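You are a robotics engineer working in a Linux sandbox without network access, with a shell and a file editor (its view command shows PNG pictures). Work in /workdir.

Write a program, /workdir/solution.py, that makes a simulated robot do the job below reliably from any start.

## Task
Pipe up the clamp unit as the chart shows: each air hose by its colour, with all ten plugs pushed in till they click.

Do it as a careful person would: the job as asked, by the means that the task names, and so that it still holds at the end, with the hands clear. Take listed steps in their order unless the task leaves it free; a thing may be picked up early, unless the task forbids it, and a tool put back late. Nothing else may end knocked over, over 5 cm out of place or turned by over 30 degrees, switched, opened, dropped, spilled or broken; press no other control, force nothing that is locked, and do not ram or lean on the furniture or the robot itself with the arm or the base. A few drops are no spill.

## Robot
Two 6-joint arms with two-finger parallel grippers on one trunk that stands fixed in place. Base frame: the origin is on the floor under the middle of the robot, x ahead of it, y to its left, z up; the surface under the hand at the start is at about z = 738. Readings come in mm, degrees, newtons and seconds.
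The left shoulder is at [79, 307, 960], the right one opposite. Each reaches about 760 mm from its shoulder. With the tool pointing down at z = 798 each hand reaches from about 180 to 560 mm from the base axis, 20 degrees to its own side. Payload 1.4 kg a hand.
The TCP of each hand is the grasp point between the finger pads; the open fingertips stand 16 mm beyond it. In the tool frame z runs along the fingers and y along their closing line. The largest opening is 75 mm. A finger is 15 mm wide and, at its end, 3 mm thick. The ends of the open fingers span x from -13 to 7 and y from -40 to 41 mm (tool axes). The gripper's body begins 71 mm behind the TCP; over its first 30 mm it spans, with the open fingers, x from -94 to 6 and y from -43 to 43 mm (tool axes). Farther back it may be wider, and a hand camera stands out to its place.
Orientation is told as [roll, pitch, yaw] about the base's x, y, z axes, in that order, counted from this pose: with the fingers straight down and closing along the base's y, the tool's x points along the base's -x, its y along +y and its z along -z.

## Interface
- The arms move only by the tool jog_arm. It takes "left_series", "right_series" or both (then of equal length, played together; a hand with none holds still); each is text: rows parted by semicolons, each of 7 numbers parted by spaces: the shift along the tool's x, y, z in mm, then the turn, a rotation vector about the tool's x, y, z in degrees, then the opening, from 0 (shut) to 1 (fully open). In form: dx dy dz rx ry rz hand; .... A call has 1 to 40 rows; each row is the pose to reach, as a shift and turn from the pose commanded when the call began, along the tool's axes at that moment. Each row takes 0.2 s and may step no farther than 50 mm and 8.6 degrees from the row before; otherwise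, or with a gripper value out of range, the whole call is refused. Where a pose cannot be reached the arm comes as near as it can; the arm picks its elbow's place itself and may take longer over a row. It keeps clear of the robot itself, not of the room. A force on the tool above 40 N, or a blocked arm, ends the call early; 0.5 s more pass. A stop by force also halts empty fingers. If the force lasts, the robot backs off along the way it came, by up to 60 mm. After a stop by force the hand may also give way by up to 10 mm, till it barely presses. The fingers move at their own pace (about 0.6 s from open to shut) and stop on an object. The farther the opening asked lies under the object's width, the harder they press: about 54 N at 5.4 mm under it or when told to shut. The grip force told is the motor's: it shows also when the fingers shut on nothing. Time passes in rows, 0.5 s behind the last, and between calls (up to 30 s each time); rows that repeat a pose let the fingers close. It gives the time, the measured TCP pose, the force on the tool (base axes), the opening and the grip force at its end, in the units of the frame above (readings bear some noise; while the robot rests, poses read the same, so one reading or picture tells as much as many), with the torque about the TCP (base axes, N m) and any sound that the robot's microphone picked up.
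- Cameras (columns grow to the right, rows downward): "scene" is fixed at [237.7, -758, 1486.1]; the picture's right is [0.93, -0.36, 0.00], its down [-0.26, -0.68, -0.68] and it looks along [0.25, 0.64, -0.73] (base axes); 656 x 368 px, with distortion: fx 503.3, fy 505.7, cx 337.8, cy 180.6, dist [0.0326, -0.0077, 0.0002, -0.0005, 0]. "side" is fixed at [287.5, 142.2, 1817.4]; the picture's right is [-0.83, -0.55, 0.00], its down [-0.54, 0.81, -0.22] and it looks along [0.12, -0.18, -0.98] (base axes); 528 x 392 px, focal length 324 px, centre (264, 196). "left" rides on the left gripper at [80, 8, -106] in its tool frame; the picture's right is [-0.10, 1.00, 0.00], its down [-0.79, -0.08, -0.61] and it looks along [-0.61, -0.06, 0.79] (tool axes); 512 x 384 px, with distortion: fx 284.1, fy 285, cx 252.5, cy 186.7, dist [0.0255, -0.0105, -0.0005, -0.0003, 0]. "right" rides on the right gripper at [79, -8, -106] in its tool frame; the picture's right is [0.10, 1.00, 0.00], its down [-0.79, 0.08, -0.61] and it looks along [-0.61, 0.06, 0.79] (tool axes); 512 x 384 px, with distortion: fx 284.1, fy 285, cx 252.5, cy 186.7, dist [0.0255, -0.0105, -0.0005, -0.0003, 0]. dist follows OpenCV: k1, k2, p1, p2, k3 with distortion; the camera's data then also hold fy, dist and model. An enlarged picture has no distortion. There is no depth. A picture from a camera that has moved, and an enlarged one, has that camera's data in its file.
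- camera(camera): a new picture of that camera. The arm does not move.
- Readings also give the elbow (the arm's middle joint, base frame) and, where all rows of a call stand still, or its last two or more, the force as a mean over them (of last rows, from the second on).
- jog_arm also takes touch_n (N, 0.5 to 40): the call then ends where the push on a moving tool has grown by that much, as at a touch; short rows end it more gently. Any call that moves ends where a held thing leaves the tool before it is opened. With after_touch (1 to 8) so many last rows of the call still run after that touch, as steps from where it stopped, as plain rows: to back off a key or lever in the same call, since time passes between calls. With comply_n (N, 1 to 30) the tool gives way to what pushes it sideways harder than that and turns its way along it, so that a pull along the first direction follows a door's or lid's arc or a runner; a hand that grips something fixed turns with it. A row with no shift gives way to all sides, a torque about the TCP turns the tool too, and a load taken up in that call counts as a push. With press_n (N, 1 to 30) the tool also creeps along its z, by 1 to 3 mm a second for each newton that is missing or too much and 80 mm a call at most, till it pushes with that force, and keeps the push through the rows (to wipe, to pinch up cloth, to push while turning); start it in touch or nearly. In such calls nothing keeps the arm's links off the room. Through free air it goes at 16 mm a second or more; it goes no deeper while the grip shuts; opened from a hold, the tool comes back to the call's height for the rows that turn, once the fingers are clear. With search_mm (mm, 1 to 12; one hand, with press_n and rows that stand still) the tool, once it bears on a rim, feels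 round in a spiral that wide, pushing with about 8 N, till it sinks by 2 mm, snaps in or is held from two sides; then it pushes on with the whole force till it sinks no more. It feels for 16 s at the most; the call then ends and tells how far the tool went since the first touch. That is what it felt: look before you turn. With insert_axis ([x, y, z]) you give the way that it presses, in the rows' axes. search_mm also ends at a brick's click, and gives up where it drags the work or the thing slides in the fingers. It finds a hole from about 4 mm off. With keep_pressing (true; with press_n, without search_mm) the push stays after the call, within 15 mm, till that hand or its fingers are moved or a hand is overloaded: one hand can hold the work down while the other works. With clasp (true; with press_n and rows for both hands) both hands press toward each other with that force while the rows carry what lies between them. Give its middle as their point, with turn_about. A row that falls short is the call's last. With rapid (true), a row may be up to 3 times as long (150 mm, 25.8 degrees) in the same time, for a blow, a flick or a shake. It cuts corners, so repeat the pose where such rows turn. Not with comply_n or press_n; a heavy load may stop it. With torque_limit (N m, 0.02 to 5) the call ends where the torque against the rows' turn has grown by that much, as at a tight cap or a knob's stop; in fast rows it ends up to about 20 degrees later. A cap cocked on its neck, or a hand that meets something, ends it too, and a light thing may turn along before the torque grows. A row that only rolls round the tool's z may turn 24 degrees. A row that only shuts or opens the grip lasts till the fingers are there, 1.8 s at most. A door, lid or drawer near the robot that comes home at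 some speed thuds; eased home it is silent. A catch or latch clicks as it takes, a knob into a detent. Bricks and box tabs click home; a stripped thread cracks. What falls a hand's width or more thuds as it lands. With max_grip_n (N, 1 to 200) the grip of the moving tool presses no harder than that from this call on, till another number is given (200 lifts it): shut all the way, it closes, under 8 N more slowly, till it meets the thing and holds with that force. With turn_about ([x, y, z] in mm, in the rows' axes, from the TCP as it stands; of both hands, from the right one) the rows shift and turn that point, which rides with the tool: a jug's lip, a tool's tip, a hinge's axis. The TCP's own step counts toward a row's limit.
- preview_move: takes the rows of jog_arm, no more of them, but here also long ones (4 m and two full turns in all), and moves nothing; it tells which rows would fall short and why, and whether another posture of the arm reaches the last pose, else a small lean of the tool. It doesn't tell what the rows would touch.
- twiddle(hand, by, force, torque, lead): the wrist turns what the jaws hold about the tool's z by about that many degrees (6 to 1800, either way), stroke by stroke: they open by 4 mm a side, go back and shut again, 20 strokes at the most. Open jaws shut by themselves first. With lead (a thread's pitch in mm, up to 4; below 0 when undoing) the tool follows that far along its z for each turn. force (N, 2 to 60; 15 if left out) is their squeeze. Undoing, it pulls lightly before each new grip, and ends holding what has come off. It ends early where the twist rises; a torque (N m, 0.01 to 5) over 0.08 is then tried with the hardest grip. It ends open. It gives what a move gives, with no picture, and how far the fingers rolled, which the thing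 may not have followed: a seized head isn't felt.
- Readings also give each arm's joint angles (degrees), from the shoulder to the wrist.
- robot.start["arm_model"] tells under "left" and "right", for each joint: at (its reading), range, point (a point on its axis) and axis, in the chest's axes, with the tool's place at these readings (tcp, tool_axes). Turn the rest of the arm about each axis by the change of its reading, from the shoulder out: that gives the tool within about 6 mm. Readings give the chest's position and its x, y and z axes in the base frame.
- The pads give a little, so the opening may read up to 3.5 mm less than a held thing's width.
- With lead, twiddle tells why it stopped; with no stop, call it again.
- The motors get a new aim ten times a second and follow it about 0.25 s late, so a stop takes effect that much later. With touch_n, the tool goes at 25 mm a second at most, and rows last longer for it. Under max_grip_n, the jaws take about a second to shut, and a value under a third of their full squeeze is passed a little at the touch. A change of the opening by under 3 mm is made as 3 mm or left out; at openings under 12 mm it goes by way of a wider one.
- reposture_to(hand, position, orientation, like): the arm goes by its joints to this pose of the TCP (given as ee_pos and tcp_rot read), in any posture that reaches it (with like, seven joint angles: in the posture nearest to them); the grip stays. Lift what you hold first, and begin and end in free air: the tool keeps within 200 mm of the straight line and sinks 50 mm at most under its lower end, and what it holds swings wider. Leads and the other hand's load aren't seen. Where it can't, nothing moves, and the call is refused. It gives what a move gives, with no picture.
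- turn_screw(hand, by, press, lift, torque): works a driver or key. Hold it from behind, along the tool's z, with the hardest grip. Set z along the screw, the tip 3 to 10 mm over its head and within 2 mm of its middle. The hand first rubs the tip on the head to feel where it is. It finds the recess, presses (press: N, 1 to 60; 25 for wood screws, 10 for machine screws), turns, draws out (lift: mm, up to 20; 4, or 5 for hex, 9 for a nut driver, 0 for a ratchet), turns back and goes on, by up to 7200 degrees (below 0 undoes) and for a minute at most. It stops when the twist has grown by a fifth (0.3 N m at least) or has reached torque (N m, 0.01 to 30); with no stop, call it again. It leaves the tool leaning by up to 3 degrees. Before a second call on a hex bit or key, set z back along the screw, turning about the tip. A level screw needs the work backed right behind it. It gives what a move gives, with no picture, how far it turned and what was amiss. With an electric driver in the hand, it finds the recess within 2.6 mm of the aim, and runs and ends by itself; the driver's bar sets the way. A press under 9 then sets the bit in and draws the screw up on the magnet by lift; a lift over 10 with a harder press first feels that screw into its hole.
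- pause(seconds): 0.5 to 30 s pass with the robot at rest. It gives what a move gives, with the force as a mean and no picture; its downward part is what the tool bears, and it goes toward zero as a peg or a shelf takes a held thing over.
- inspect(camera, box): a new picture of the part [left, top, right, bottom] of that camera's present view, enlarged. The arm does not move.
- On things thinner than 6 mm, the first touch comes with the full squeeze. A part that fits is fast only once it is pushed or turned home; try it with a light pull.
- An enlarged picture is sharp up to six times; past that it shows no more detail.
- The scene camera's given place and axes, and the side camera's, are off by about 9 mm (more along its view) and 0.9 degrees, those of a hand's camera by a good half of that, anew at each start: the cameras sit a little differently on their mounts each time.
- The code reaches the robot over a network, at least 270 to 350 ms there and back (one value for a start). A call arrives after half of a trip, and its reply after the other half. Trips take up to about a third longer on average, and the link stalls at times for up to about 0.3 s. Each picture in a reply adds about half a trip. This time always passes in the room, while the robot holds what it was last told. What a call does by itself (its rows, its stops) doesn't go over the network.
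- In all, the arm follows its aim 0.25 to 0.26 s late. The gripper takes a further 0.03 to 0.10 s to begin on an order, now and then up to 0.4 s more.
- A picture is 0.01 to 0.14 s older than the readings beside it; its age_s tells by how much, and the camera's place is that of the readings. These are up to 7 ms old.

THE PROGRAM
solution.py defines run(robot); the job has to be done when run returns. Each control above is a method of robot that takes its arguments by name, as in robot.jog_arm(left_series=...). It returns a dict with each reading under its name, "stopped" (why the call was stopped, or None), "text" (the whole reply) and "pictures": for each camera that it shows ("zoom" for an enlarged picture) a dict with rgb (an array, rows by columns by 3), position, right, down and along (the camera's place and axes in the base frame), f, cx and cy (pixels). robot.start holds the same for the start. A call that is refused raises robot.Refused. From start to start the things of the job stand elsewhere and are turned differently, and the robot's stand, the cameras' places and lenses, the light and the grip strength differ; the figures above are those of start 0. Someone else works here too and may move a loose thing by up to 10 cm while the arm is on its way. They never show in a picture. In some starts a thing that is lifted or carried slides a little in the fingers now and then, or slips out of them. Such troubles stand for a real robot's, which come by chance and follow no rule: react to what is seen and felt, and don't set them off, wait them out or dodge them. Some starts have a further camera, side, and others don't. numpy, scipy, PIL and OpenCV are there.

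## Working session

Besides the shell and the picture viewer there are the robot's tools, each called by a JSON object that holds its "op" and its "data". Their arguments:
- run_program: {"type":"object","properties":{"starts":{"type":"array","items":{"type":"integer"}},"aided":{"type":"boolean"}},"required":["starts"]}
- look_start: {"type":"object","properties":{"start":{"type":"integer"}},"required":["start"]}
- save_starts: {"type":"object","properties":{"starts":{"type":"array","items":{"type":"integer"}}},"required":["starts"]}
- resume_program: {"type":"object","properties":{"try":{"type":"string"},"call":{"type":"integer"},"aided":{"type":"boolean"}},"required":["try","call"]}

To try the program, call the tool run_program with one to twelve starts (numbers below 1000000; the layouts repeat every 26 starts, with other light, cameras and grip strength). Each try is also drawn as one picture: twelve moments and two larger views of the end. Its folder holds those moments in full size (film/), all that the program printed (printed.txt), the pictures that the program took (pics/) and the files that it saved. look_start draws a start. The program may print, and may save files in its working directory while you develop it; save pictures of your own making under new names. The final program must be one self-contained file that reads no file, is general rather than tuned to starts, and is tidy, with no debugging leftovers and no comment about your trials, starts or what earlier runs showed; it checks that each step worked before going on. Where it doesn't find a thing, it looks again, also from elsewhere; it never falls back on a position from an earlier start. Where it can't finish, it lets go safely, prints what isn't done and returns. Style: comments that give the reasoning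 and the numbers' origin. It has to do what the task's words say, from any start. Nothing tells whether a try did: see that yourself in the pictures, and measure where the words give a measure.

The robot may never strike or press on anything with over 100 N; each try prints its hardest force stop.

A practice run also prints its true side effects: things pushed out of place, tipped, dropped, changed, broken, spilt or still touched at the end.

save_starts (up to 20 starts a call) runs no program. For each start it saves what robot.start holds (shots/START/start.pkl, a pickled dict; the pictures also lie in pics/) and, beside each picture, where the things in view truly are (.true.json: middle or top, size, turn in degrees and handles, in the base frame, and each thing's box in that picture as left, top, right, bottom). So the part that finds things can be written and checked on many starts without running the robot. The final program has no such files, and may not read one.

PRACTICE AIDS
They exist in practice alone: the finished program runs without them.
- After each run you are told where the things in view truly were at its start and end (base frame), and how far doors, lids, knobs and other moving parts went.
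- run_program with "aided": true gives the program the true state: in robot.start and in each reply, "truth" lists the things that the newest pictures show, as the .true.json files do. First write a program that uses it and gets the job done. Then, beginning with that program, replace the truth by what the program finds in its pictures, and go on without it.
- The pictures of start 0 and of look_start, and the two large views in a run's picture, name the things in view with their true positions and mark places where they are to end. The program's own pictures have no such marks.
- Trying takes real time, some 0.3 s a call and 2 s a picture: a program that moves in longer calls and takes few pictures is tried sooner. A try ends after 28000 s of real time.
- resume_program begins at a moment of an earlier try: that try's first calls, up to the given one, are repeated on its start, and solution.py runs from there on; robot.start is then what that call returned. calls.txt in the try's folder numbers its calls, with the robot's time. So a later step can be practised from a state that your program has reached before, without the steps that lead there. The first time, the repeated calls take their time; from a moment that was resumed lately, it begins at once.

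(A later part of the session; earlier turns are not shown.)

```bash
cd /workdir; cat src/g_*.py
```

```text
# ---------------------------------------------------------------------------
# Ways to take a plug and to set it into a port.
# ---------------------------------------------------------------------------
SLANTS = (50, 54, 58, 62)       # between fingers and plug; at 58 the camera sees the plug square on
SKEWS = (0, 14, -14, 28, -28)   # with more, the hexagon would wedge between the pads by its corners
OPENING = 32.0                  # 7 mm to spare on each side of a plug
IMPOSSIBLE = 900.0              # a cost
GRIP_POINT = np.array([-3.0, 0, 11.5])              # where a plug's axis passes between the pads
FINGER_CORNERS = np.array([[-6, 0, 16.3], [7, 0, 16.3]])
GRIP_HEIGHT = 2.5               # on the plug; it keeps the fingertips 3.5 mm off the port when the plug is home
SPAN = 332.0                    # from plug to plug of a lying hose

# Slants and grip heights that serve to shift a hose, though not to set its plug in. A plug holds
# the first bit of its hose off the table, and a slanting hand sees the plug from farther along.
HOSE_PINCHES = ((90, 35), (105, 35), (75, 35), (120, 35), (60, 47), (52, 58))
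PLUG_PINCHES = ((90, 4), (105, 4), (75, 4), (64, 4))
BACK_PINCHES = ((-90, 4), (-108, 4), (-72, 4))      # with the hose on the camera's side


def ideal_hold(colour, slant, height=GRIP_HEIGHT):
    """A plug in the tool frame: across the fingers' ends, its nipple on the camera's side."""
    angle = np.radians(slant)
    axis = np.array([-np.sin(angle), 0, -np.cos(angle)])
    return Plug(colour, GRIP_POINT - height * axis, frame_round(axis, -UP))


def tool_for(held, p, axis, towards):
    """The tool pose that puts the held plug at p with this axis, the hand lying in the given direction."""
    R = frame_round(axis, towards) @ frame_round(held.axis, -UP).T
    return p - R @ held.p, R


def heading(degrees):
    return apply(about(2, np.radians(degrees)), [1.0, 0, 0])


SIDES = heading(np.arange(0, 360, 2.0))


def from_above(axes, roll):
    """Directions square to these axes, rolled about them out of the highest."""
    return apply(turn(np.c_[roll] * axes), frame_round(axes, UP)[..., 0])


def way_out(R):
    """The direction in which open fingers leave a plug: back and up, but not sideways."""
    return unit(UP - R[..., 2, 1:2] * R[..., 1] - R[..., 2])


def lies_flat(plug):
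    return abs(plug.axis[2]) < 0.15 and plug.p[2] < FLAT_RADIUS + 3


def grip_height(hold):
    return (GRIP_POINT - hold.p) @ hold.axis


def skew_cost(skew, axes):
    """Fingers that come askew turn the plug as they shut; a raised one then slips by up to 8 degrees of slant."""
    return (skew / 6) ** 2 + 2 * abs(skew) * (axes[..., 2] > 0.2)


def berth(hold):
    """How far round the plug the hand has to keep from the way that a begun hose takes to its other port.

    Nearer, the hose bends into the slot between the fingers and is drawn taut over the hand's body.
    Their back edges have a slant of 47 degrees; each degree more lets the hose clear them by three more."""
    return np.interp(angle_between(hold.axis, -UP), (50, 62), (88, 52))


def winding(obstacles, hold, now, then):
    """A cost for going from one pose to another, each given by the plug's place and axis and the hand's side.

    A hand that crosses the way of a begun hose winds it round itself. Nor can it go round by the side
    that faces away from the shoulder: the wrist does not roll so far."""
    if not obstacles.anchor:                        # half a turn makes a hose that is begun afresh lean the other way
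        return 80 * (now[1][..., 2] > 0.9) * (1 + np.sum(now[2] * then[2], -1))
    anchor = port_top(obstacles.anchor)
    middle = hold.axis[0] * (anchor - obstacles.arm.model.shoulder())
    hand, later = (bearing(apply(turn(unit(np.cross(axes, UP)) * angle_between(axes, UP)[..., None]), sides), middle)
                   for _, axes, sides in (now, then))
    angle = (hand - bearing(anchor - now[0], middle)) % 360 + later - hand - bearing(anchor - then[0], anchor - now[0])
    short = berth(hold) - np.minimum(angle, 360 - angle)
    return 1.5 * np.maximum(0, short) ** 2 + np.maximum(0, short + 25) ** 2 / 25


def onward(obstacles, hold, costs, port, places, axes, sides):
    """The cost of going on from each of these grasps. With a port to go to, costs holds one for each of the SIDES."""
    if port is None:
        return costs
    now = [each[..., None, :] for each in (places, axes, sides)]
    return (costs + winding(obstacles, hold, now, (port_top(port), UP, SIDES))).min(-1)


class Reach:
    """The open hand set round each of many plugs, or round one from many sides. A skew adds to the arm's reach."""

    def __init__(self, obstacles, hold, places, axes, sides, skew):
        radius = CORNER_RADIUS if grip_height(hold) < NECK else HOSE_RADIUS
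        self.opening = OPENING + 1.5 * (radius - CORNER_RADIUS) + 0.4 * abs(skew)
        R = tool_for(hold, places, apply(turn(skew * sides), axes), sides)[1]
        spots = places + grip_height(hold) * axes
        p = spots - R @ GRIP_POINT
        # A hand that leans sideways meets the table with its lower finger. That finger then
        # comes up to 4 mm nearer to the plug; beyond this the hand has to stop short.
        corners = np.vstack([FINGER_CORNERS + [0, side * (self.opening / 2 + 2.5), 0] for side in (-1, 1)])
        sunk, lean = np.maximum(0, 0.7 - p[:, 2] - (R[:, 2] @ corners.T).min(1)), R[:, 2, 1]
        aside = np.clip(sunk * lean / (lean ** 2 + 0.01), -4, 4)
        self.short = (sunk - aside * lean) / np.maximum(sides[:, 2], 0.1)
        p += aside[:, None] * R[..., 1] + self.short[:, None] * sides
        p[self.short > 3.5] = np.nan
        self.spots, self.grounded = apply(np.swapaxes(R, 1, 2), spots - p), sunk > 0
        self.q, self.above = (obstacles.arm.model.joints(p + back * way_out(R), R) for back in (0, 40))
        self.cost = obstacles.unease(self.q, self.opening) + skew_cost(skew, axes) + aside ** 2 / 2 + 10 * self.short ** 2
        good = self.cost < IMPOSSIBLE
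        between = np.array([(x, y, z) for x, z in ((4, 14), (-5, 14), (-16, 6), (-30, -6))
                            for y in np.linspace(-0.5, 0.5, 8) * self.opening])
        caught = ball_distance(p[good, None] + between @ np.swapaxes(R[good], 1, 2), obstacles.strangers)
        self.cost[good] += 0.5 * obstacles.unease(self.above[good], self.opening) + 30 * np.clip(2 - caught.min(1), 0, 6)
        self.cost[~good] = np.inf


class Grasp:
    """The best way for one arm to take a loose plug, in one of the given holds, each with its own cost."""

    def __init__(self, obstacles, plug, holds, port=None, near=None):
        self.arm, self.plug, self.holds, self.port, self.cost = obstacles.arm, plug, holds, port, np.inf
        self.colour, self.place = plug.colour, np.r_[plug.p[:2], FLAT_RADIUS] if lies_flat(plug) else plug.p
        self.axis = axis = unit(plug.axis * [1, 1, 0]) if lies_flat(plug) else plug.axis
        roll = np.arange(0, 360, 5.0)
        sides = heading(roll) @ frame_round(axis, plug.R[:, 0]).T
        side_costs = (obstacles.bad_luck(self.place, sides) + 10 * (1 - sides[:, 2])
                      + 3 * np.sin(np.radians(6 * roll)) ** 2)          # the pads meet flats or corners squarely
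        holds = [(hold, side_costs + onward(obstacles, hold, costs, port, self.place, axis, sides))
                 for hold, costs in holds]
        for skew, (hold, costs) in itertools.product(SKEWS, holds):
            if costs.min() + skew_cost(skew, axis) > min(self.cost, IMPOSSIBLE):
                continue
            reach = Reach(obstacles, hold, self.place, axis, sides, skew)
            cost = reach.cost + costs
            if near is not None:
                cost += 0.3 * np.nan_to_num(abs(reach.q - near).max(1))
            k = cost.argmin()
            if cost[k] < self.cost:
                self.cost, self.side, self.hold, self.opening = cost[k], sides[k], hold, reach.opening
                self.q, self.above, self.spot, self.grounded = reach.q[k], reach.above[k], reach.spots[k], reach.grounded[k]


def lanes(obstacles):
    """Places and axes for a plug whose hose is laid down afresh, with a cost for lying near other things."""
    if obstacles.anchor:
        foot, outward = port_top(obstacles.anchor) * [1, 1, 0], heading(np.arange(-110, 111, 5.0))
        places, axes = foot + LANDING * outward + LANDED_HEIGHT * UP, unit(UP - outward)
        line = np.concatenate([np.linspace(places + TIP * axes, places - TIP * axes, 4, axis=1),
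                               np.linspace(30 * outward, 130 * outward, 20, axis=1) + foot + 160 * UP], 1)
        keep = (abs(places[:, 1]) < 330) & ((places[:, 0] > UNIT_EDGE) | (abs(foot[1]) > 90) & (foot[0] == 0))
    else:
        x, y, angle, end = grid(range(140, 320, 12), range(-310, 430, 24), range(-30, 31, 10), (-90, 90))
        places, axes = np.c_[x, y, np.full(len(x), FLAT_RADIUS)], heading(angle + end)
        line = np.linspace(places + TIP * axes, places + (SPAN - TIP) * axes, 26, axis=1)
        keep = np.all(abs((places + SPAN * axes)[:, :2] - [228, 55]) < [92, 366], 1)    # between unit and chart
    costs = (np.clip(22 - ball_distance(line[keep], obstacles.strangers), 0, 22) ** 2).sum(1) / 40
    # To get beside the unit, the hanging end has to pass over it, and it might catch in an arch.
    return places[keep], axes[keep], costs + (places[keep, 0] < UNIT_EDGE) * (80 + len(obstacles.arches))


def rolls_for(axes, most):
    """How far the hand may be rolled about plugs with these axes. A raised one can be held from the side."""
    most = 120 if axes[0, 2] > 0.1 else most
    return np.linspace(-most, most, 2 * int(np.ceil(most / 15)) + 1)


def ease_of_taking(obstacles, holds, port, places, axes, costs):
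    """Adds to each lane's cost that of taking the plug from there. Lanes that cannot be among the best are left out."""
    lane, roll = grid(range(len(costs)), rolls_for(axes, 10))
    totals, lane = np.full(len(costs), np.inf), lane.astype(int)
    places, axes = places[lane], axes[lane]
    sides = from_above(axes, roll)
    holds = holds if obstacles.anchor else holds[2:]            # a flatter hand would all but touch the table
    hold, later = min(((hold, onward(obstacles, hold, each, port, places, axes, sides)) for hold, each in holds),
                      key=lambda option: np.minimum(option[1], IMPOSSIBLE).mean())
    costs = costs[lane] + later + obstacles.bad_luck(places, sides)
    for skew in SKEWS:
        rows = costs + skew_cost(skew, axes[0]) < np.minimum(totals[lane], min(totals.min() + 60, IMPOSSIBLE))
        if rows.any():
            reach = Reach(obstacles, hold, places[rows], axes[rows], sides[rows], skew)
            # The plug will lie some 10 mm off, so the elbow should keep some reach in store.
            stretch = np.maximum(0, 55 - np.nan_to_num(reach.q[:, 2])) ** 2 / 20
            np.minimum.at(totals, lane[rows], costs[rows] + reach.cost + stretch)
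    return totals


def laying(obstacles, grasp, hold, places, axes, costs):
    """Cost and posture of the best way to lay a plug, which this grasp has taken, at one of these places."""
    options = []
    for roll in rolls_for(axes, 42):
        sides = from_above(axes, roll)
        q = obstacles.arm.model.joints(*tool_for(hold, places + (4 + min(abs(roll), 40) / 8) * UP, axes, sides))
        cost = (costs + obstacles.without_own().unease(q, OPENING) / 2 + obstacles.bad_luck(places, sides)
                + winding(obstacles, hold, (grasp.place, grasp.axis, grasp.side), (places, axes, sides))
                + min(abs(roll), 40) / 5 + np.nan_to_num(abs(q - grasp.q)[:, 5]) / 20)
        options.append((cost.min(), q[cost.argmin()]))
    return min(options, key=lambda option: option[0])


class Shift:
    """The best way for one arm to take a hose at this plug by one of the pinches, and to lay it in one of the lanes."""

    def __init__(self, obstacles, plug, pinches, targets):
        holds = [(ideal_hold(plug.colour, slant, height), abs(abs(slant) - 90) / 3 + max(0, height - 35))
                 for slant, height in pinches]
        self.arm, self.colour, self.targets = obstacles.arm, plug.colour, targets
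        self.grasp = Grasp(obstacles, plug, holds)
        self.cost = self.grasp.cost
        if self.cost < IMPOSSIBLE:
            self.cost += laying(obstacles, self.grasp, self.grasp.hold, *targets)[0]


class Rake:
    """The best way for one arm to draw a far hose nearer, with its shut fingertips set down behind it."""

    def __init__(self, obstacles, colour, curve, other_curves):
        self.arm, self.colour, self.cost = obstacles.arm, colour, np.inf
        for k, share in itertools.product(range(2, len(curve) - 2, 3), (1, 0.55)):
            across = unit(np.cross(UP, curve[k + 2] - curve[k - 2]))
            way = unit(-np.sign(across[0]) * across - [1, 0, 0])
            start = curve[k] * [1, 1, 0] - 16 * way
            length = share * min((start[0] - 165) / -way[0], 220)       # nearer, the ports would be in the hand's way
            if length < 40 or curve[k, 2] > 25:
                continue
            steps = np.arange(0, length, 4)
            met = steps[ball_distance(start + np.outer(steps, way), as_balls(other_curves, 0)) < 12]
            if len(met) and met[0] > 70:                                # stop short of the next hose if that helps
                length, met = met[0] - 25, []
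            stroke = start + np.outer(np.linspace(0, length, 8), way)
            q = self.postures(obstacles, np.vstack([start + 35 * UP + 10 * way, stroke, stroke[-1] + 45 * UP]))
            if q is None or obstacles.gaps(q, 0.0)[2].min() < 15:       # the camera would hook into an arch
                continue
            cost = (obstacles.unease(q, 0.0).mean() / 2 + (k - len(curve) // 2) ** 2 / 8 + 150 * (len(met) > 0)
                    + 1500 / length + obstacles.bad_luck(start, way))
            if cost < self.cost:
                self.cost, self.place, self.side, self.q = cost, start, way, q

    def postures(self, obstacles, places):
        """For each place of the fingertips the steepest hand that reaches it, its flat side towards the hose."""
        model = self.arm.model
        out = unit((places - model.shoulder()) * [1, 1, 0])[:, None]
        pitch = np.radians(np.arange(0, 58, 0.25))[:, None]
        options = []
        for flip in (1, -1):
            R = frame_round(np.sin(pitch) * out - np.cos(pitch) * UP, flip * np.cross(UP, out))
            q = model.joints(places[:, None] + 4.4 * UP - 13 * R[..., 2], R)
            merit = np.where(in_range(q, 4), np.minimum(q[..., 2], 45) - 10 * pitch[:, 0], -np.inf)
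            if np.isfinite(merit.max(1)).all():
                options.append(q[np.arange(len(q)), merit.argmax(1)])
        return min(options, key=lambda q: obstacles.unease(q, 0.0).sum(), default=None)


class Restart:
    """Giving up a begun hose whose free end is not to be had: its plug will be pulled out and set in afresh."""

    def __init__(self, colour):
        self.colour, self.cost = colour, 0


def push_lead(arm, q, point, force):
    """How far the command has to lead the joints for this point of the tool to push with this force."""
    return levers(arm.sign, q, point) @ (arm.model.axes @ force) / 1000 / STIFFNESS


def bear_down(arm, q, held, force, askance=0.0):
    """The lead that pushes the held plug down, and by the share askance away from the robot.

    The command then lies far beyond the hand, and the robot has to accept that pose, too: so its room is told."""
    lead = push_lead(arm, q, held.at(COLLAR), force * (askance * arm.model.axes[0] - UP))
    lead += arm.lead(np.clip(lead, -1, 1))
    return lead, np.min([self_clearance(arm, q + share * lead, 17.0) for share in (0.4, 0.7, 1)], 0)


def overreach(arm, q, command):
    """Over 1 where the robot, after half a second, takes the arm for blocked: at 195 mm or 27 degrees of lead."""
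    shift = forward(arm.sign, command)[0] - forward(arm.sign, q)[0]
    return np.maximum(norm(shift) / 195, abs(command - q).max(-1) / 27)


def setting(obstacles, held, port):
    """The cost of setting this plug into the port with the hand on each of the SIDES."""
    arm = obstacles.arm
    p, R = tool_for(held, seated_plug(held.colour, port).p, UP, SIDES)
    q = arm.model.joints(p, R)
    cost = obstacles.unease(q, OPENING) + 0.3 * obstacles.unease(arm.model.joints(p + 40 * UP, R), OPENING)
    valid = cost < IMPOSSIBLE
    q = q[valid]
    lead, room = bear_down(arm, q, held, 28)        # a plug takes up to 25 N
    cost[valid] += (100 * np.maximum(0, 6 - bear_down(arm, q, held, 28, 0.2)[1]) + 2 * np.maximum(0, 10 - room)
                    + 100 * np.maximum(0, overreach(arm, q, q + lead) - 1) ** 2)
    return np.where(cost < IMPOSSIBLE, cost + obstacles.bad_luck(port_top(port), SIDES), np.inf)


def hanging_end(axes):
    """From a held plug with this axis to the tip of the one that hangs from it, as a weighted elastic rod bends."""
    return 110 * unit(axes * [1, 1, 0]) - (200 + 1.07 * angle_between(axes, UP))[..., None] * UP


def lifting(held, places, axes):
    """A cost for tool poses that take the weight off the hose's free end."""
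    return np.maximum(0, 100 + (places + axes @ held.p + hanging_end(axes @ held.axis))[..., 2]) ** 2 / 300


def leaning(obstacles, held, spot, outward, later):
    """A posture, not far from the later one, in which the hose leans outward and would hang down to about this spot."""
    rng = np.random.default_rng(0)
    # What is tried: the plug's tilt, the way that it leans, the hand's roll about it, and a miss of the spot.
    lowest, highest = (15, -360, -105, -300, -300, -300), (90, 360, 105, 300, 300, 300)
    trials = rng.uniform(lowest, highest, (30000, 6))
    trials[:, 3:] *= rng.uniform(0, 0.6, (len(trials), 1))
    for scatter in (12, 5, 0):
        tilt, way, roll, miss = *trials.T[:3], trials[:, 3:]
        axes = turn(tilt[:, None] * heading(way + 90)) @ UP
        q = obstacles.arm.model.joints(*tool_for(held, spot + miss - hanging_end(axes), axes, from_above(axes, roll)))
        cost = ((angle_between(heading(way), outward) / 12) ** 2 + norm(miss) / 2 + 0.3 * abs(q - later).max(1)
                + np.maximum(0, min(0, UNIT_EDGE - spot[0]) - miss[:, 0]) + np.maximum(0, 40 - tilt))
        best = np.argsort(np.where(in_range(q, 5), cost, np.inf))[:1000]
        cost = np.nan_to_num(cost[best]) + obstacles.unease(q[best], OPENING)
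        best = best[np.argsort(cost)[:20]]
        trials = np.clip(np.tile(trials[best], (200, 1)) + scatter * rng.normal(size=(4000, 6)), lowest, highest)
    return q[best[0]] if cost.min() < IMPOSSIBLE else later
```

```bash
cd /workdir; sed -n 1,420p src/h_*.py
```

```text
# ---------------------------------------------------------------------------
# The job.
# ---------------------------------------------------------------------------
# An arm waits folded up: over its own shoulder, swung outwards or swung inwards.
PARKINGS = np.array([[25, -50, 122, 80, 90, 0], [-80, -25, 112, 65, 90, 0], [25, -25, 112, 65, 90, 0]], float)
LOOKOUTS = np.array([(190, -170, 10), (190, 170, 10), (190, 0, 10), (90, 330, 10), (90, -330, 10), (0, 0, 10)], float)


def is_parked(arm):
    return abs(arm.q - PARKINGS).max(1).min() < 5


class Job:
    def __init__(self, robot):
        self.robot, self.sounds = robot, set()
        self.arms = [Arm(robot, side, self.sounds) for side in ("left", "right")]
        self.fixed = [name for name in ("scene", "side") if name in robot.start["pictures"]]
        self.watchers = []                          # the fixed cameras, once posed in the unit's frame
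        self.loose = {colour: [] for colour in CHART}
        self.curves = {}                            # of the hoses whose two ends are known
        self.burdens = {}                           # for each lying hose, those that lie on it
        self.seated = set()
        self.held = None                            # the plug in hand, in the tool frame
        self.tries = collections.Counter()          # steps since a plug last went in, by kind and colour
        self.setbacks = []                          # arm, place and side of what has gone wrong

    # ----- Moving about -----

    def ends(self, colour):
        return [seated_plug(colour, port) for port in CHART[colour] if port in self.seated] + self.loose[colour]

    def anchor(self, colour):
        """A port in which this hose already sits, or None."""
        return next((port for port in CHART[colour] if port in self.seated), None)

    def obstacles(self, arm, target=None):
        """All that the arm should keep clear of, but for the plug that it is after or is setting in."""
        hard, arches, strangers, own = [], [], [], []
        for colour in CHART:
            ends, curve = self.ends(colour), self.curves.get(colour, np.zeros((0, 3)))
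            soft = own if target is not None and target.colour == colour else strangers
            for plug in ends:
                if plug not in self.loose[colour]:  # next to a seated plug the hose hardly gives way
                    hard += [plug_balls(plug), as_balls(plug.at(HOSE_END + np.array([8, 18])), HOSE_RADIUS)]
                elif plug is not target:
                    soft.append(plug_balls(plug))
            if not self.anchor(colour):             # a lying hose sags between its plugs, or can be pressed down
                soft.append(as_balls(np.c_[curve[:, :2], np.maximum(curve[:, 2] - 5, HOSE_RADIUS)], HOSE_RADIUS))
            elif soft is own:
                curve = curve if target in ends else hose_curve(ends[0], target)
                soft.append(as_balls(curve[norm(curve - target.p) > 60], HOSE_RADIUS))
            else:                                   # the top of an arch is known to about 15 mm only
                soft.append(np.c_[curve, np.interp(curve[:, 2], (70, 170), (HOSE_RADIUS + 1, 15))])
                arches += list(curve) if colour in self.finished() else []
        return Obstacles(arm, self.arms[arm is self.arms[0]], hard, arches, strangers, own,
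                         target and self.anchor(target.colour), self.setbacks)

    def go(self, arm, q, load=None, extra_cost=None, pace=1.0):
        if is_parked(arm):
            arm.resync()                            # a stop of the other arm may have reset this one's command
        path = self.obstacles(arm).path(arm.q, q, max(arm.opening, arm.width), load, extra_cost)
        if not arm.move(path, pace):
            raise Caught("the %s arm was stopped on its way" % arm.side)

    def withdraw(self, arm):
        """Feel a way out from among the arches, in steps too short to pull hard at one."""
        for _ in range(5):
            obstacles, start = self.obstacles(arm), arm.pose()[0]
            hard, _, arches = obstacles.gaps(arm.q, arm.width)
            q, way = obstacles.step_out(arm.width) if hard < 3 or arches < 15 else (None, None)
            if q is None:
                return
            if not arm.move([q], 0.3) or norm(arm.pose()[0] - arm.model.tool(q)[0]) > 20:
                self.setbacks.append((arm, start, way))

    def park(self, arm):
        """Fold the arm up where it hides least of the work from the fixed cameras."""
        x, y = grid(range(-30, 331, 40), range(-300, 301, 50))
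        work = arm.model.origin + np.c_[x, y] @ arm.model.axes.T[:2]
        centres, radii = arm_balls(arm, PARKINGS, 0.0)
        hidden = 0.01 * np.arange(len(PARKINGS))
        for name in self.fixed:
            eye = self.robot.start["pictures"][name]["position"]
            hidden += (norm(np.cross((centres - eye)[:, None], unit(work - eye)[:, None])) < radii + 10).any(2).mean(1)
        if abs(arm.q - PARKINGS[hidden.argmin()]).max() > 5:
            self.withdraw(arm)
            self.go(arm, PARKINGS[hidden.argmin()])

    # ----- Finding the unit -----

    def glance(self):
        """Tell the arms roughly where the unit is, if a fixed camera can make it out."""
        for name in self.fixed:
            whole = Camera(self.robot, name).photo()
            posed = find_unit(whole, Calibration.MIDDLE[2])
            if posed:
                for arm in self.arms:
                    arm.model.place_unit(whole, posed)
                return

    def search_unit(self, arm):
        """Look for the unit from high up: first where it is thought to be, then all over the table."""
        model = arm.model
        places = [np.array([30, -60 * arm.sign, BLOCK_TOP]), np.array([30, -170 * arm.sign, BLOCK_TOP])]
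        places += [model.to_unit(model.MIDDLE + [x, -arm.sign * y, 0]) for y in (0, 250, -200) for x in (50, -70)]
        for place in places:
            q, sight = viewpoints(self.obstacles(arm), place, (340, 400, 460))
            if len(q) == 0:
                continue
            cost = angle_between(sight, -UP) + 0.2 * abs(q - arm.q).max(1) - 4 * count_marks(arm, q)
            with contextlib.suppress(Trouble):
                self.go(arm, q[cost.argmin()])
            view = arm.photo()
            in_base = view.moved(model.origin + model.axes @ view.p, model.axes @ view.R)
            posed = find_unit(in_base, model.MIDDLE[2])
            sighting = posed and sight_marks(posed, 4)
            if sighting:
                for each in self.arms:
                    if not each.model.sightings:
                        each.model.place_unit(in_base, posed)
                model.add(arm.q, *sighting)
                return True
        return False

    def calibrate(self, arm):
        """View the unit from postures as unlike as can be, which tells the joints' errors apart."""
        if not self.search_unit(arm):
            return
        obstacles = self.obstacles(arm)
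        options = np.vstack([viewpoints(obstacles, np.array([20, y, BLOCK_TOP]), (240, 310))[0] for y in (-100, 0, 100)])
        options = options[(obstacles.gaps(options, 10.0)[0] > 50) & (count_marks(arm, options) >= 9)]
        chosen = [arm.q]
        for _ in range(min(8, len(options))):
            apart = norm((options[:, None] - chosen) * [1.5, 1.5, 1.5, 1, 1, 0.6]).min(1)
            chosen.append(options[apart.argmax()])
        del chosen[0]
        while chosen:
            with contextlib.suppress(Trouble):      # wherever the arm has got to, the view is of use
                self.go(arm, chosen.pop(int(np.argmin(abs(np.array(chosen) - arm.q).max(1)))))
            sighting = sight_marks(arm.photo(), 20)
            if sighting:
                arm.model.add(arm.q, *sighting)

    def pose_watcher(self, name, model):
        """A fixed camera posed in the unit's frame: roughly by an arm's calibration, then on the marks that it shows."""
        camera, level = Camera(self.robot, name), model.LEAN.T @ model.axes
        camera.p, camera.R = (camera.p - model.origin) @ level, level.T @ camera.R
        view = line_up(camera.photo(MARKS, 150))
        sightings = [sighting for reach in (6, 12, 20) if (sighting := sight_marks(view, reach))]
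        view, marks, _ = max(sightings, key=lambda sighting: len(sighting[1]), default=(view, [], []))
        camera.p, camera.R, camera.marks_seen = view.p, view.R, len(marks)
        return camera

    def prepare(self):
        for arm in self.arms:
            arm.opening = 0                         # shut fingers hide least of the picture
            self.park(arm)
        self.glance()
        for arm in sorted(self.arms, key=lambda arm: arm.sign * arm.model.origin[1]):
            self.calibrate(arm)
            self.park(arm)
        self.workers = [arm for arm in self.arms if len(arm.model.sightings) >= 4]
        if not self.workers:
            raise Trouble("the clamp unit is not found")
        watchers = [self.pose_watcher(name, self.workers[0].model) for name in self.fixed]
        self.watchers = sorted(watchers, key=lambda camera: -min(camera.marks_seen, 16))     # a free, steep view first

    # ----- Finding the plugs -----

    def missing(self, colours):
        return [colour for colour in colours if len(self.ends(colour)) < 2]

    def bend(self, colour):
        """Guess how the hose runs, if both its ends are known."""
        self.curves.pop(colour, None)
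        if not self.missing([colour]):
            self.curves[colour] = hose_curve(*self.ends(colour))

    def note(self, plug):
        """Keep the best fits of this colour, one for each place."""
        if any(norm(plug.p - seated_plug(plug.colour, port).p) < 16 for port in self.seated):
            return
        kept = []
        for each in sorted(self.loose[plug.colour] + [plug], key=lambda each: -each.score):
            if all(norm(each.p - better.p) > 40 for better in kept):
                kept.append(each)
        self.loose[plug.colour] = kept[:2 - len(self.seated & set(CHART[plug.colour]))]

    def measure(self, eye, plug, expected=True):
        """The plug as a new picture shows it. It has no score where the fit has merely hit on the hose's other plug."""
        view = eye.photo(plug.p, 80)
        found = measure(view, plug.colour, plug if expected else None) or Plug(plug.colour, plug.p, plug.R)
        for other in self.ends(plug.colour):
            if port_of(other) not in (None, port_of(plug)) and off_line(view, found, other) < 16:
                found.score *= found.score > 0.75 and norm(found.p - other.p) > 60
        # A free end is often seen end on, with its collar hidden. From afar its place then tells more of its lean.
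        anchor = self.anchor(plug.colour)
        if anchor and found.score < 0.65 and view.p[2] > 220 and not port_of(found):
            end = spot_end(view, plug.colour, anchor)
            if end and (found.score < end.score or off_line(view, end, found) > 10
                        or angle_between(end.axis, found.axis) > 25):
                return end
        return found

    def scan(self, eye, colours, place, span):
        """Spot plugs round this place, and measure each in an enlarged picture of its own."""
        wide = eye.photo(place, span)
        for colour in colours:
            end = self.anchor(colour) and spot_end(wide, colour, self.anchor(colour))
            for rough in [end] if end else spot_plugs(wide, colour, 5)[:3]:
                known = [plug for plug in self.ends(colour) if plug.score > 0.72 or port_of(plug)]
                if rough.score < 0.5 or any(off_line(wide, rough, plug) < 14 for plug in known):
                    continue
                plug = self.measure(eye, rough, expected=rough is end)
                if plug.score > 0.52:
                    self.note(plug)

    def seen_open(self, port):
        return any(is_open(watcher.photo(port_top(port), 70), port) for watcher in self.watchers[:1])

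    def confirm(self, plug):
        """The plug as the fixed cameras now see it. If they do not, it may just be hidden: then it is kept in doubt."""
        if port_of(plug):
            return Plug(plug.colour, plug.p, plug.R, 1.0 - self.seen_open(port_of(plug)))
        for watcher in self.watchers:
            found = self.measure(watcher, plug)
            if found.score > 0.55:
                return plug if off_line(watcher, plug, found) < 5 and found.score < min(0.75, plug.score) else found
        return Plug(plug.colour, plug.p, plug.R, min(plug.score, 0.5))

    def doubtful(self, colours):
        return [colour for colour in colours
                if self.missing([colour]) or any(plug.score < 0.6 for plug in self.loose[colour])]

    def survey(self, wanted):
        """Bring plugs and hoses up to date by the fixed cameras. The hands help to look for the wanted colours."""
        for colour in CHART:
            before, self.loose[colour] = self.loose[colour], []
            for plug in map(self.confirm, before):
                if plug.score > 0:                  # a mere guess has no score
                    self.note(plug)
        for place, watcher in itertools.product(LOOKOUTS[:5], self.watchers):
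            if self.doubtful(CHART):
                self.scan(watcher, self.doubtful(CHART), place, 300)
        self.search(wanted)
        for colour in CHART:
            self.bend(colour)
        lying = [colour for colour in CHART if len(self.loose[colour]) == 2 and not self.standing(colour)]
        self.burdens = {colour: [] for colour in CHART}
        if lying and self.watchers:
            view = self.watchers[0].photo(np.vstack([self.curves[colour] for colour in lying]), 100)
            self.curves.update({colour: trace_hose(view, colour, self.curves[colour]) for colour in lying})
            for lower, upper in itertools.permutations(lying, 2):
                if lies_under(view, lower, *((*self.loose[each], self.curves[each]) for each in (lower, upper))):
                    self.burdens[lower].append(upper)

    def search(self, colours):
        """Look for missing plugs with the hand cameras, from a new place each time."""
        used, known = [np.zeros(3)], [plug.at(150) * [1, 1, 0] for colour in self.missing(colours)
                                      for plug in self.ends(colour)]
        places = LOOKOUTS[np.argsort(norm(LOOKOUTS - [150, 0, 0] - known[0]))] if known else LOOKOUTS
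        for place in [*places, *places[:3]]:
            if not self.missing(colours):
                break
            for arm in sorted(self.workers, key=lambda arm: norm(arm.model.shoulder() - place)):
                self.park(self.arms[arm is self.arms[0]])
                q, sight = viewpoints(self.obstacles(arm), place, (300, 380))
                if len(q):
                    eyes = arm.model.camera(q)[0]
                    repeat = np.maximum(0, 200 - norm(eyes[:, None] - used).min(1))
                    k = (abs(angle_between(sight, -UP) - 30) + 0.2 * abs(q - arm.q).max(1) + 0.4 * repeat).argmin()
                    used.append(eyes[k])
                    arm.opening = 0
                    self.go(arm, q[k])
                    self.scan(arm, self.doubtful(colours), place, 330)
                    break

    # ----- Taking a plug -----

    def holds(self, colour, port, extra_cost=0):
        """The least cost of setting a plug into this port, and for each arm the holds, with what they cost beyond it."""
        holds, costs = [ideal_hold(colour, slant) for slant in SLANTS], []
        for arm in self.workers:
            obstacles = self.obstacles(arm, seated_plug(colour, port))
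            # A hose is best begun by an arm that can set its free end down near the other port.
            far = max(0, norm(port_top(CHART[colour][0]) - arm.model.shoulder()) - 520) * (not obstacles.anchor)
            costs.append([setting(obstacles, hold, port) + extra_cost + far / 3 + abs(slant - 56) / 2
                          for slant, hold in zip(SLANTS, holds)])
        least = min(np.min(costs), 2 * IMPOSSIBLE)
        return least, {arm: list(zip(holds, np.array(each) - least)) for arm, each in zip(self.workers, costs)}

    def finished(self):
        return frozenset(colour for colour in CHART if set(CHART[colour]) <= self.seated)

    def open_port(self, colour):
        """The port into which this hose is to go next."""
        ports = [port for port in CHART[colour] if port not in self.seated]
        return ports[0] if len(ports) == 1 else self.beginning(colour, self.finished())[1]

    def standing(self, colour):
        """Plugs that stand in a port without counting as home. No other end of their hose may be lifted."""
        return [plug for plug in self.loose[colour] if port_of(plug)]

    def grasps(self, colour):
        port = self.open_port(colour)
        extra_cost = 0 if self.anchor(colour) else self.landings(colour, port)[1]
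        for arm, holds in self.holds(colour, port, extra_cost)[1].items():
            for plug in self.standing(colour) or self.loose[colour]:
                yield Grasp(self.obstacles(arm, plug), plug, holds, port)

    def lanes(self, colour):
        """The least cost of the next port; places and axes for its plug; the costs of lying there and of going on."""
        port = self.open_port(colour)
        least, holds = self.holds(colour, port)
        surroundings = [self.obstacles(arm, seated_plug(colour, port)).without_own() for arm in self.workers]
        places, axes, crowded = lanes(surroundings[0])
        # A free end springs up to 20 degrees out of the direction in which it is laid.
        costs = [[ease_of_taking(each, holds[each.arm], port, places, axes @ turn(spring * UP), crowded)
                  for each in surroundings] for spring in ((0, 18, -18) if self.anchor(colour) else (0,))]
        return least, places, axes, crowded, np.min(costs, 1).clip(0, IMPOSSIBLE).mean(0)

    def landings(self, colour, port):
        """The least cost of finishing a hose once it is begun at this port. Then, for the hand on each of the
        port's SIDES, what it costs beyond that and the way in which the free end is best set down."""
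        then = copy.copy(self)
        then.seated, then.loose = self.seated | {port}, {**self.loose, colour: []}
        least, places, _, crowded, costs = then.lanes(colour)
        ways = unit((places - port_top(port)) * [1, 1, 0])
        detour = angle_between(ways, port_top(then.open_port(colour)) - port_top(port))
        # The end comes down some 10 degrees off the aim, and from a bad place it can be shifted.
        shifted = crowded + 120 + (costs + 2 * angle_between(ways[:, None], ways)).min(1)
        costs = blur(np.minimum(costs, shifted), 2).ravel() + detour / 3
        # The hose runs between the fingers, which turn it at least 120 degrees away from the hand.
        costs = costs + np.maximum(0, 120 - angle_between(SIDES[:, None], ways)) ** 2 / 5
        return least + costs.min(), costs.min(1) - costs.min(), ways[costs.argmin(1)]

    def targets(self, colour, aside=False):
        """Places, axes and costs for laying down a held plug: so that the hose is easy to take, or else just aside."""
        _, places, axes, crowded, costs = self.lanes(colour)
        costs = np.minimum(costs, crowded + places[:, 0] / 4 + (100 + costs / 4) * (not aside)) + 2 * crowded * aside
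        best = np.argsort(costs)[:200]
        places, axes, costs = places[best], axes[best], costs[best]
        if self.anchor(colour):
            return places, axes, costs
        # Either end may be the one that is easy to take, but the end that is not held comes to lie less exactly.
        return np.r_[places, places + SPAN * axes], np.r_[axes, -axes], np.r_[costs, costs + 30]

    def shifts(self, colour, aside=False):
        """Ways to lay the hose down afresh. A begun hose curves away from its plug, so it is taken nearer to that."""
        targets = self.targets(colour, aside)
        pinches = HOSE_PINCHES[:3] + PLUG_PINCHES if self.anchor(colour) else HOSE_PINCHES + PLUG_PINCHES[:1]
        for family in (pinches, BACK_PINCHES):
            shifts = [Shift(self.obstacles(arm, plug), plug, family, targets)
                      for arm in self.workers for plug in self.loose[colour]]
            yield from shifts
            if min(shift.cost for shift in shifts) < targets[2].min() + 50:
                break

    def rakes(self, colour):
        if len(self.loose[colour]) == 2:
            others = [self.curves[each] for each in CHART if each != colour and len(self.loose[each]) == 2]
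            yield from (Rake(self.obstacles(arm, self.loose[colour][0]).without_own(), colour, self.curves[colour], others) for arm in self.workers)

    def options(self, colour):
        """Kinds of step that get on with this hose: for each a cost, and the steps, which are planned only if need be."""
        def shifting(each):
            return (30 if self.anchor(each) else 60) + 120 * len(self.burdens[each]) + 60 * self.tries[Shift, each]

        if self.anchor(colour) and not self.standing(colour):
            yield 480 - 70 * (self.tries[Shift, colour] + self.tries[Grasp, colour]), [Restart(colour)]
        if self.loose[colour]:
            yield 250 * len(self.burdens[colour]), self.grasps(colour)
        if self.loose[colour] and not self.standing(colour):
            yield shifting(colour), self.shifts(colour)
            yield shifting(colour) + 90, self.rakes(colour)
        for upper in self.burdens[colour]:
            yield shifting(upper) + 20, self.shifts(upper, aside=True)

    @functools.cache
    def beginning(self, colour, done):
        """The least cost of fitting this hose next after those that are done, and the port at which to begin.

        That is the manifold's if at all possible, for from there the free end comes to rest within easy reach."""
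        then = copy.copy(self)
        then.seated = {port for each in done for port in CHART[each]}
        then.loose = {each: [] for each in CHART}
        then.curves = {each: hose_curve(*then.ends(each)) for each in done}
        options = []
        for port in CHART[colour][::-1]:
            later, extra_cost, _ = then.landings(colour, port)
            options.append((then.holds(colour, port, extra_cost)[0] + later + 100 * len(options), port))
            if options[0][0] < 200:
                break
        return min(options)

    def crowding(self, colour, done):
        """The least cost of getting at all the open ports, if this hose comes next after those that are done."""
        rest = [self.crowding(each, done | {colour}) for each in CHART if each not in done | {colour}]
        return self.beginning(colour, done)[0] + min(rest, default=0)

    def choose(self):
        """The cheapest next step. A begun hose is finished first; a new one should not wall in other ports."""
        done = self.finished()
        ranks = {colour: 0 if self.anchor(colour) or self.standing(colour) else 500 + 3 * self.crowding(colour, done)
                 for colour in CHART if colour not in done}
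        kinds = [(rank + cost, steps) for colour, rank in ranks.items() for cost, steps in self.options(colour)]
        least, best = np.inf, None
        for cost, steps in sorted(kinds, key=lambda kind: kind[0]):
            for step in steps if cost < least else ():
                if step.cost < IMPOSSIBLE and cost + step.cost < least:
                    least, best = cost + step.cost, step
        return best

    def fetch(self, rake):
        arm = rake.arm
        self.park(self.arms[arm is self.arms[0]])
        arm.opening = 0
        self.go(arm, rake.q[0])
        # Some 2 N keep the fingertips on the table, however the soft arm hangs.
        stroke = rake.q[1:-1] + push_lead(arm, rake.q[1:-1], GRIP_POINT, -2 * UP)
```

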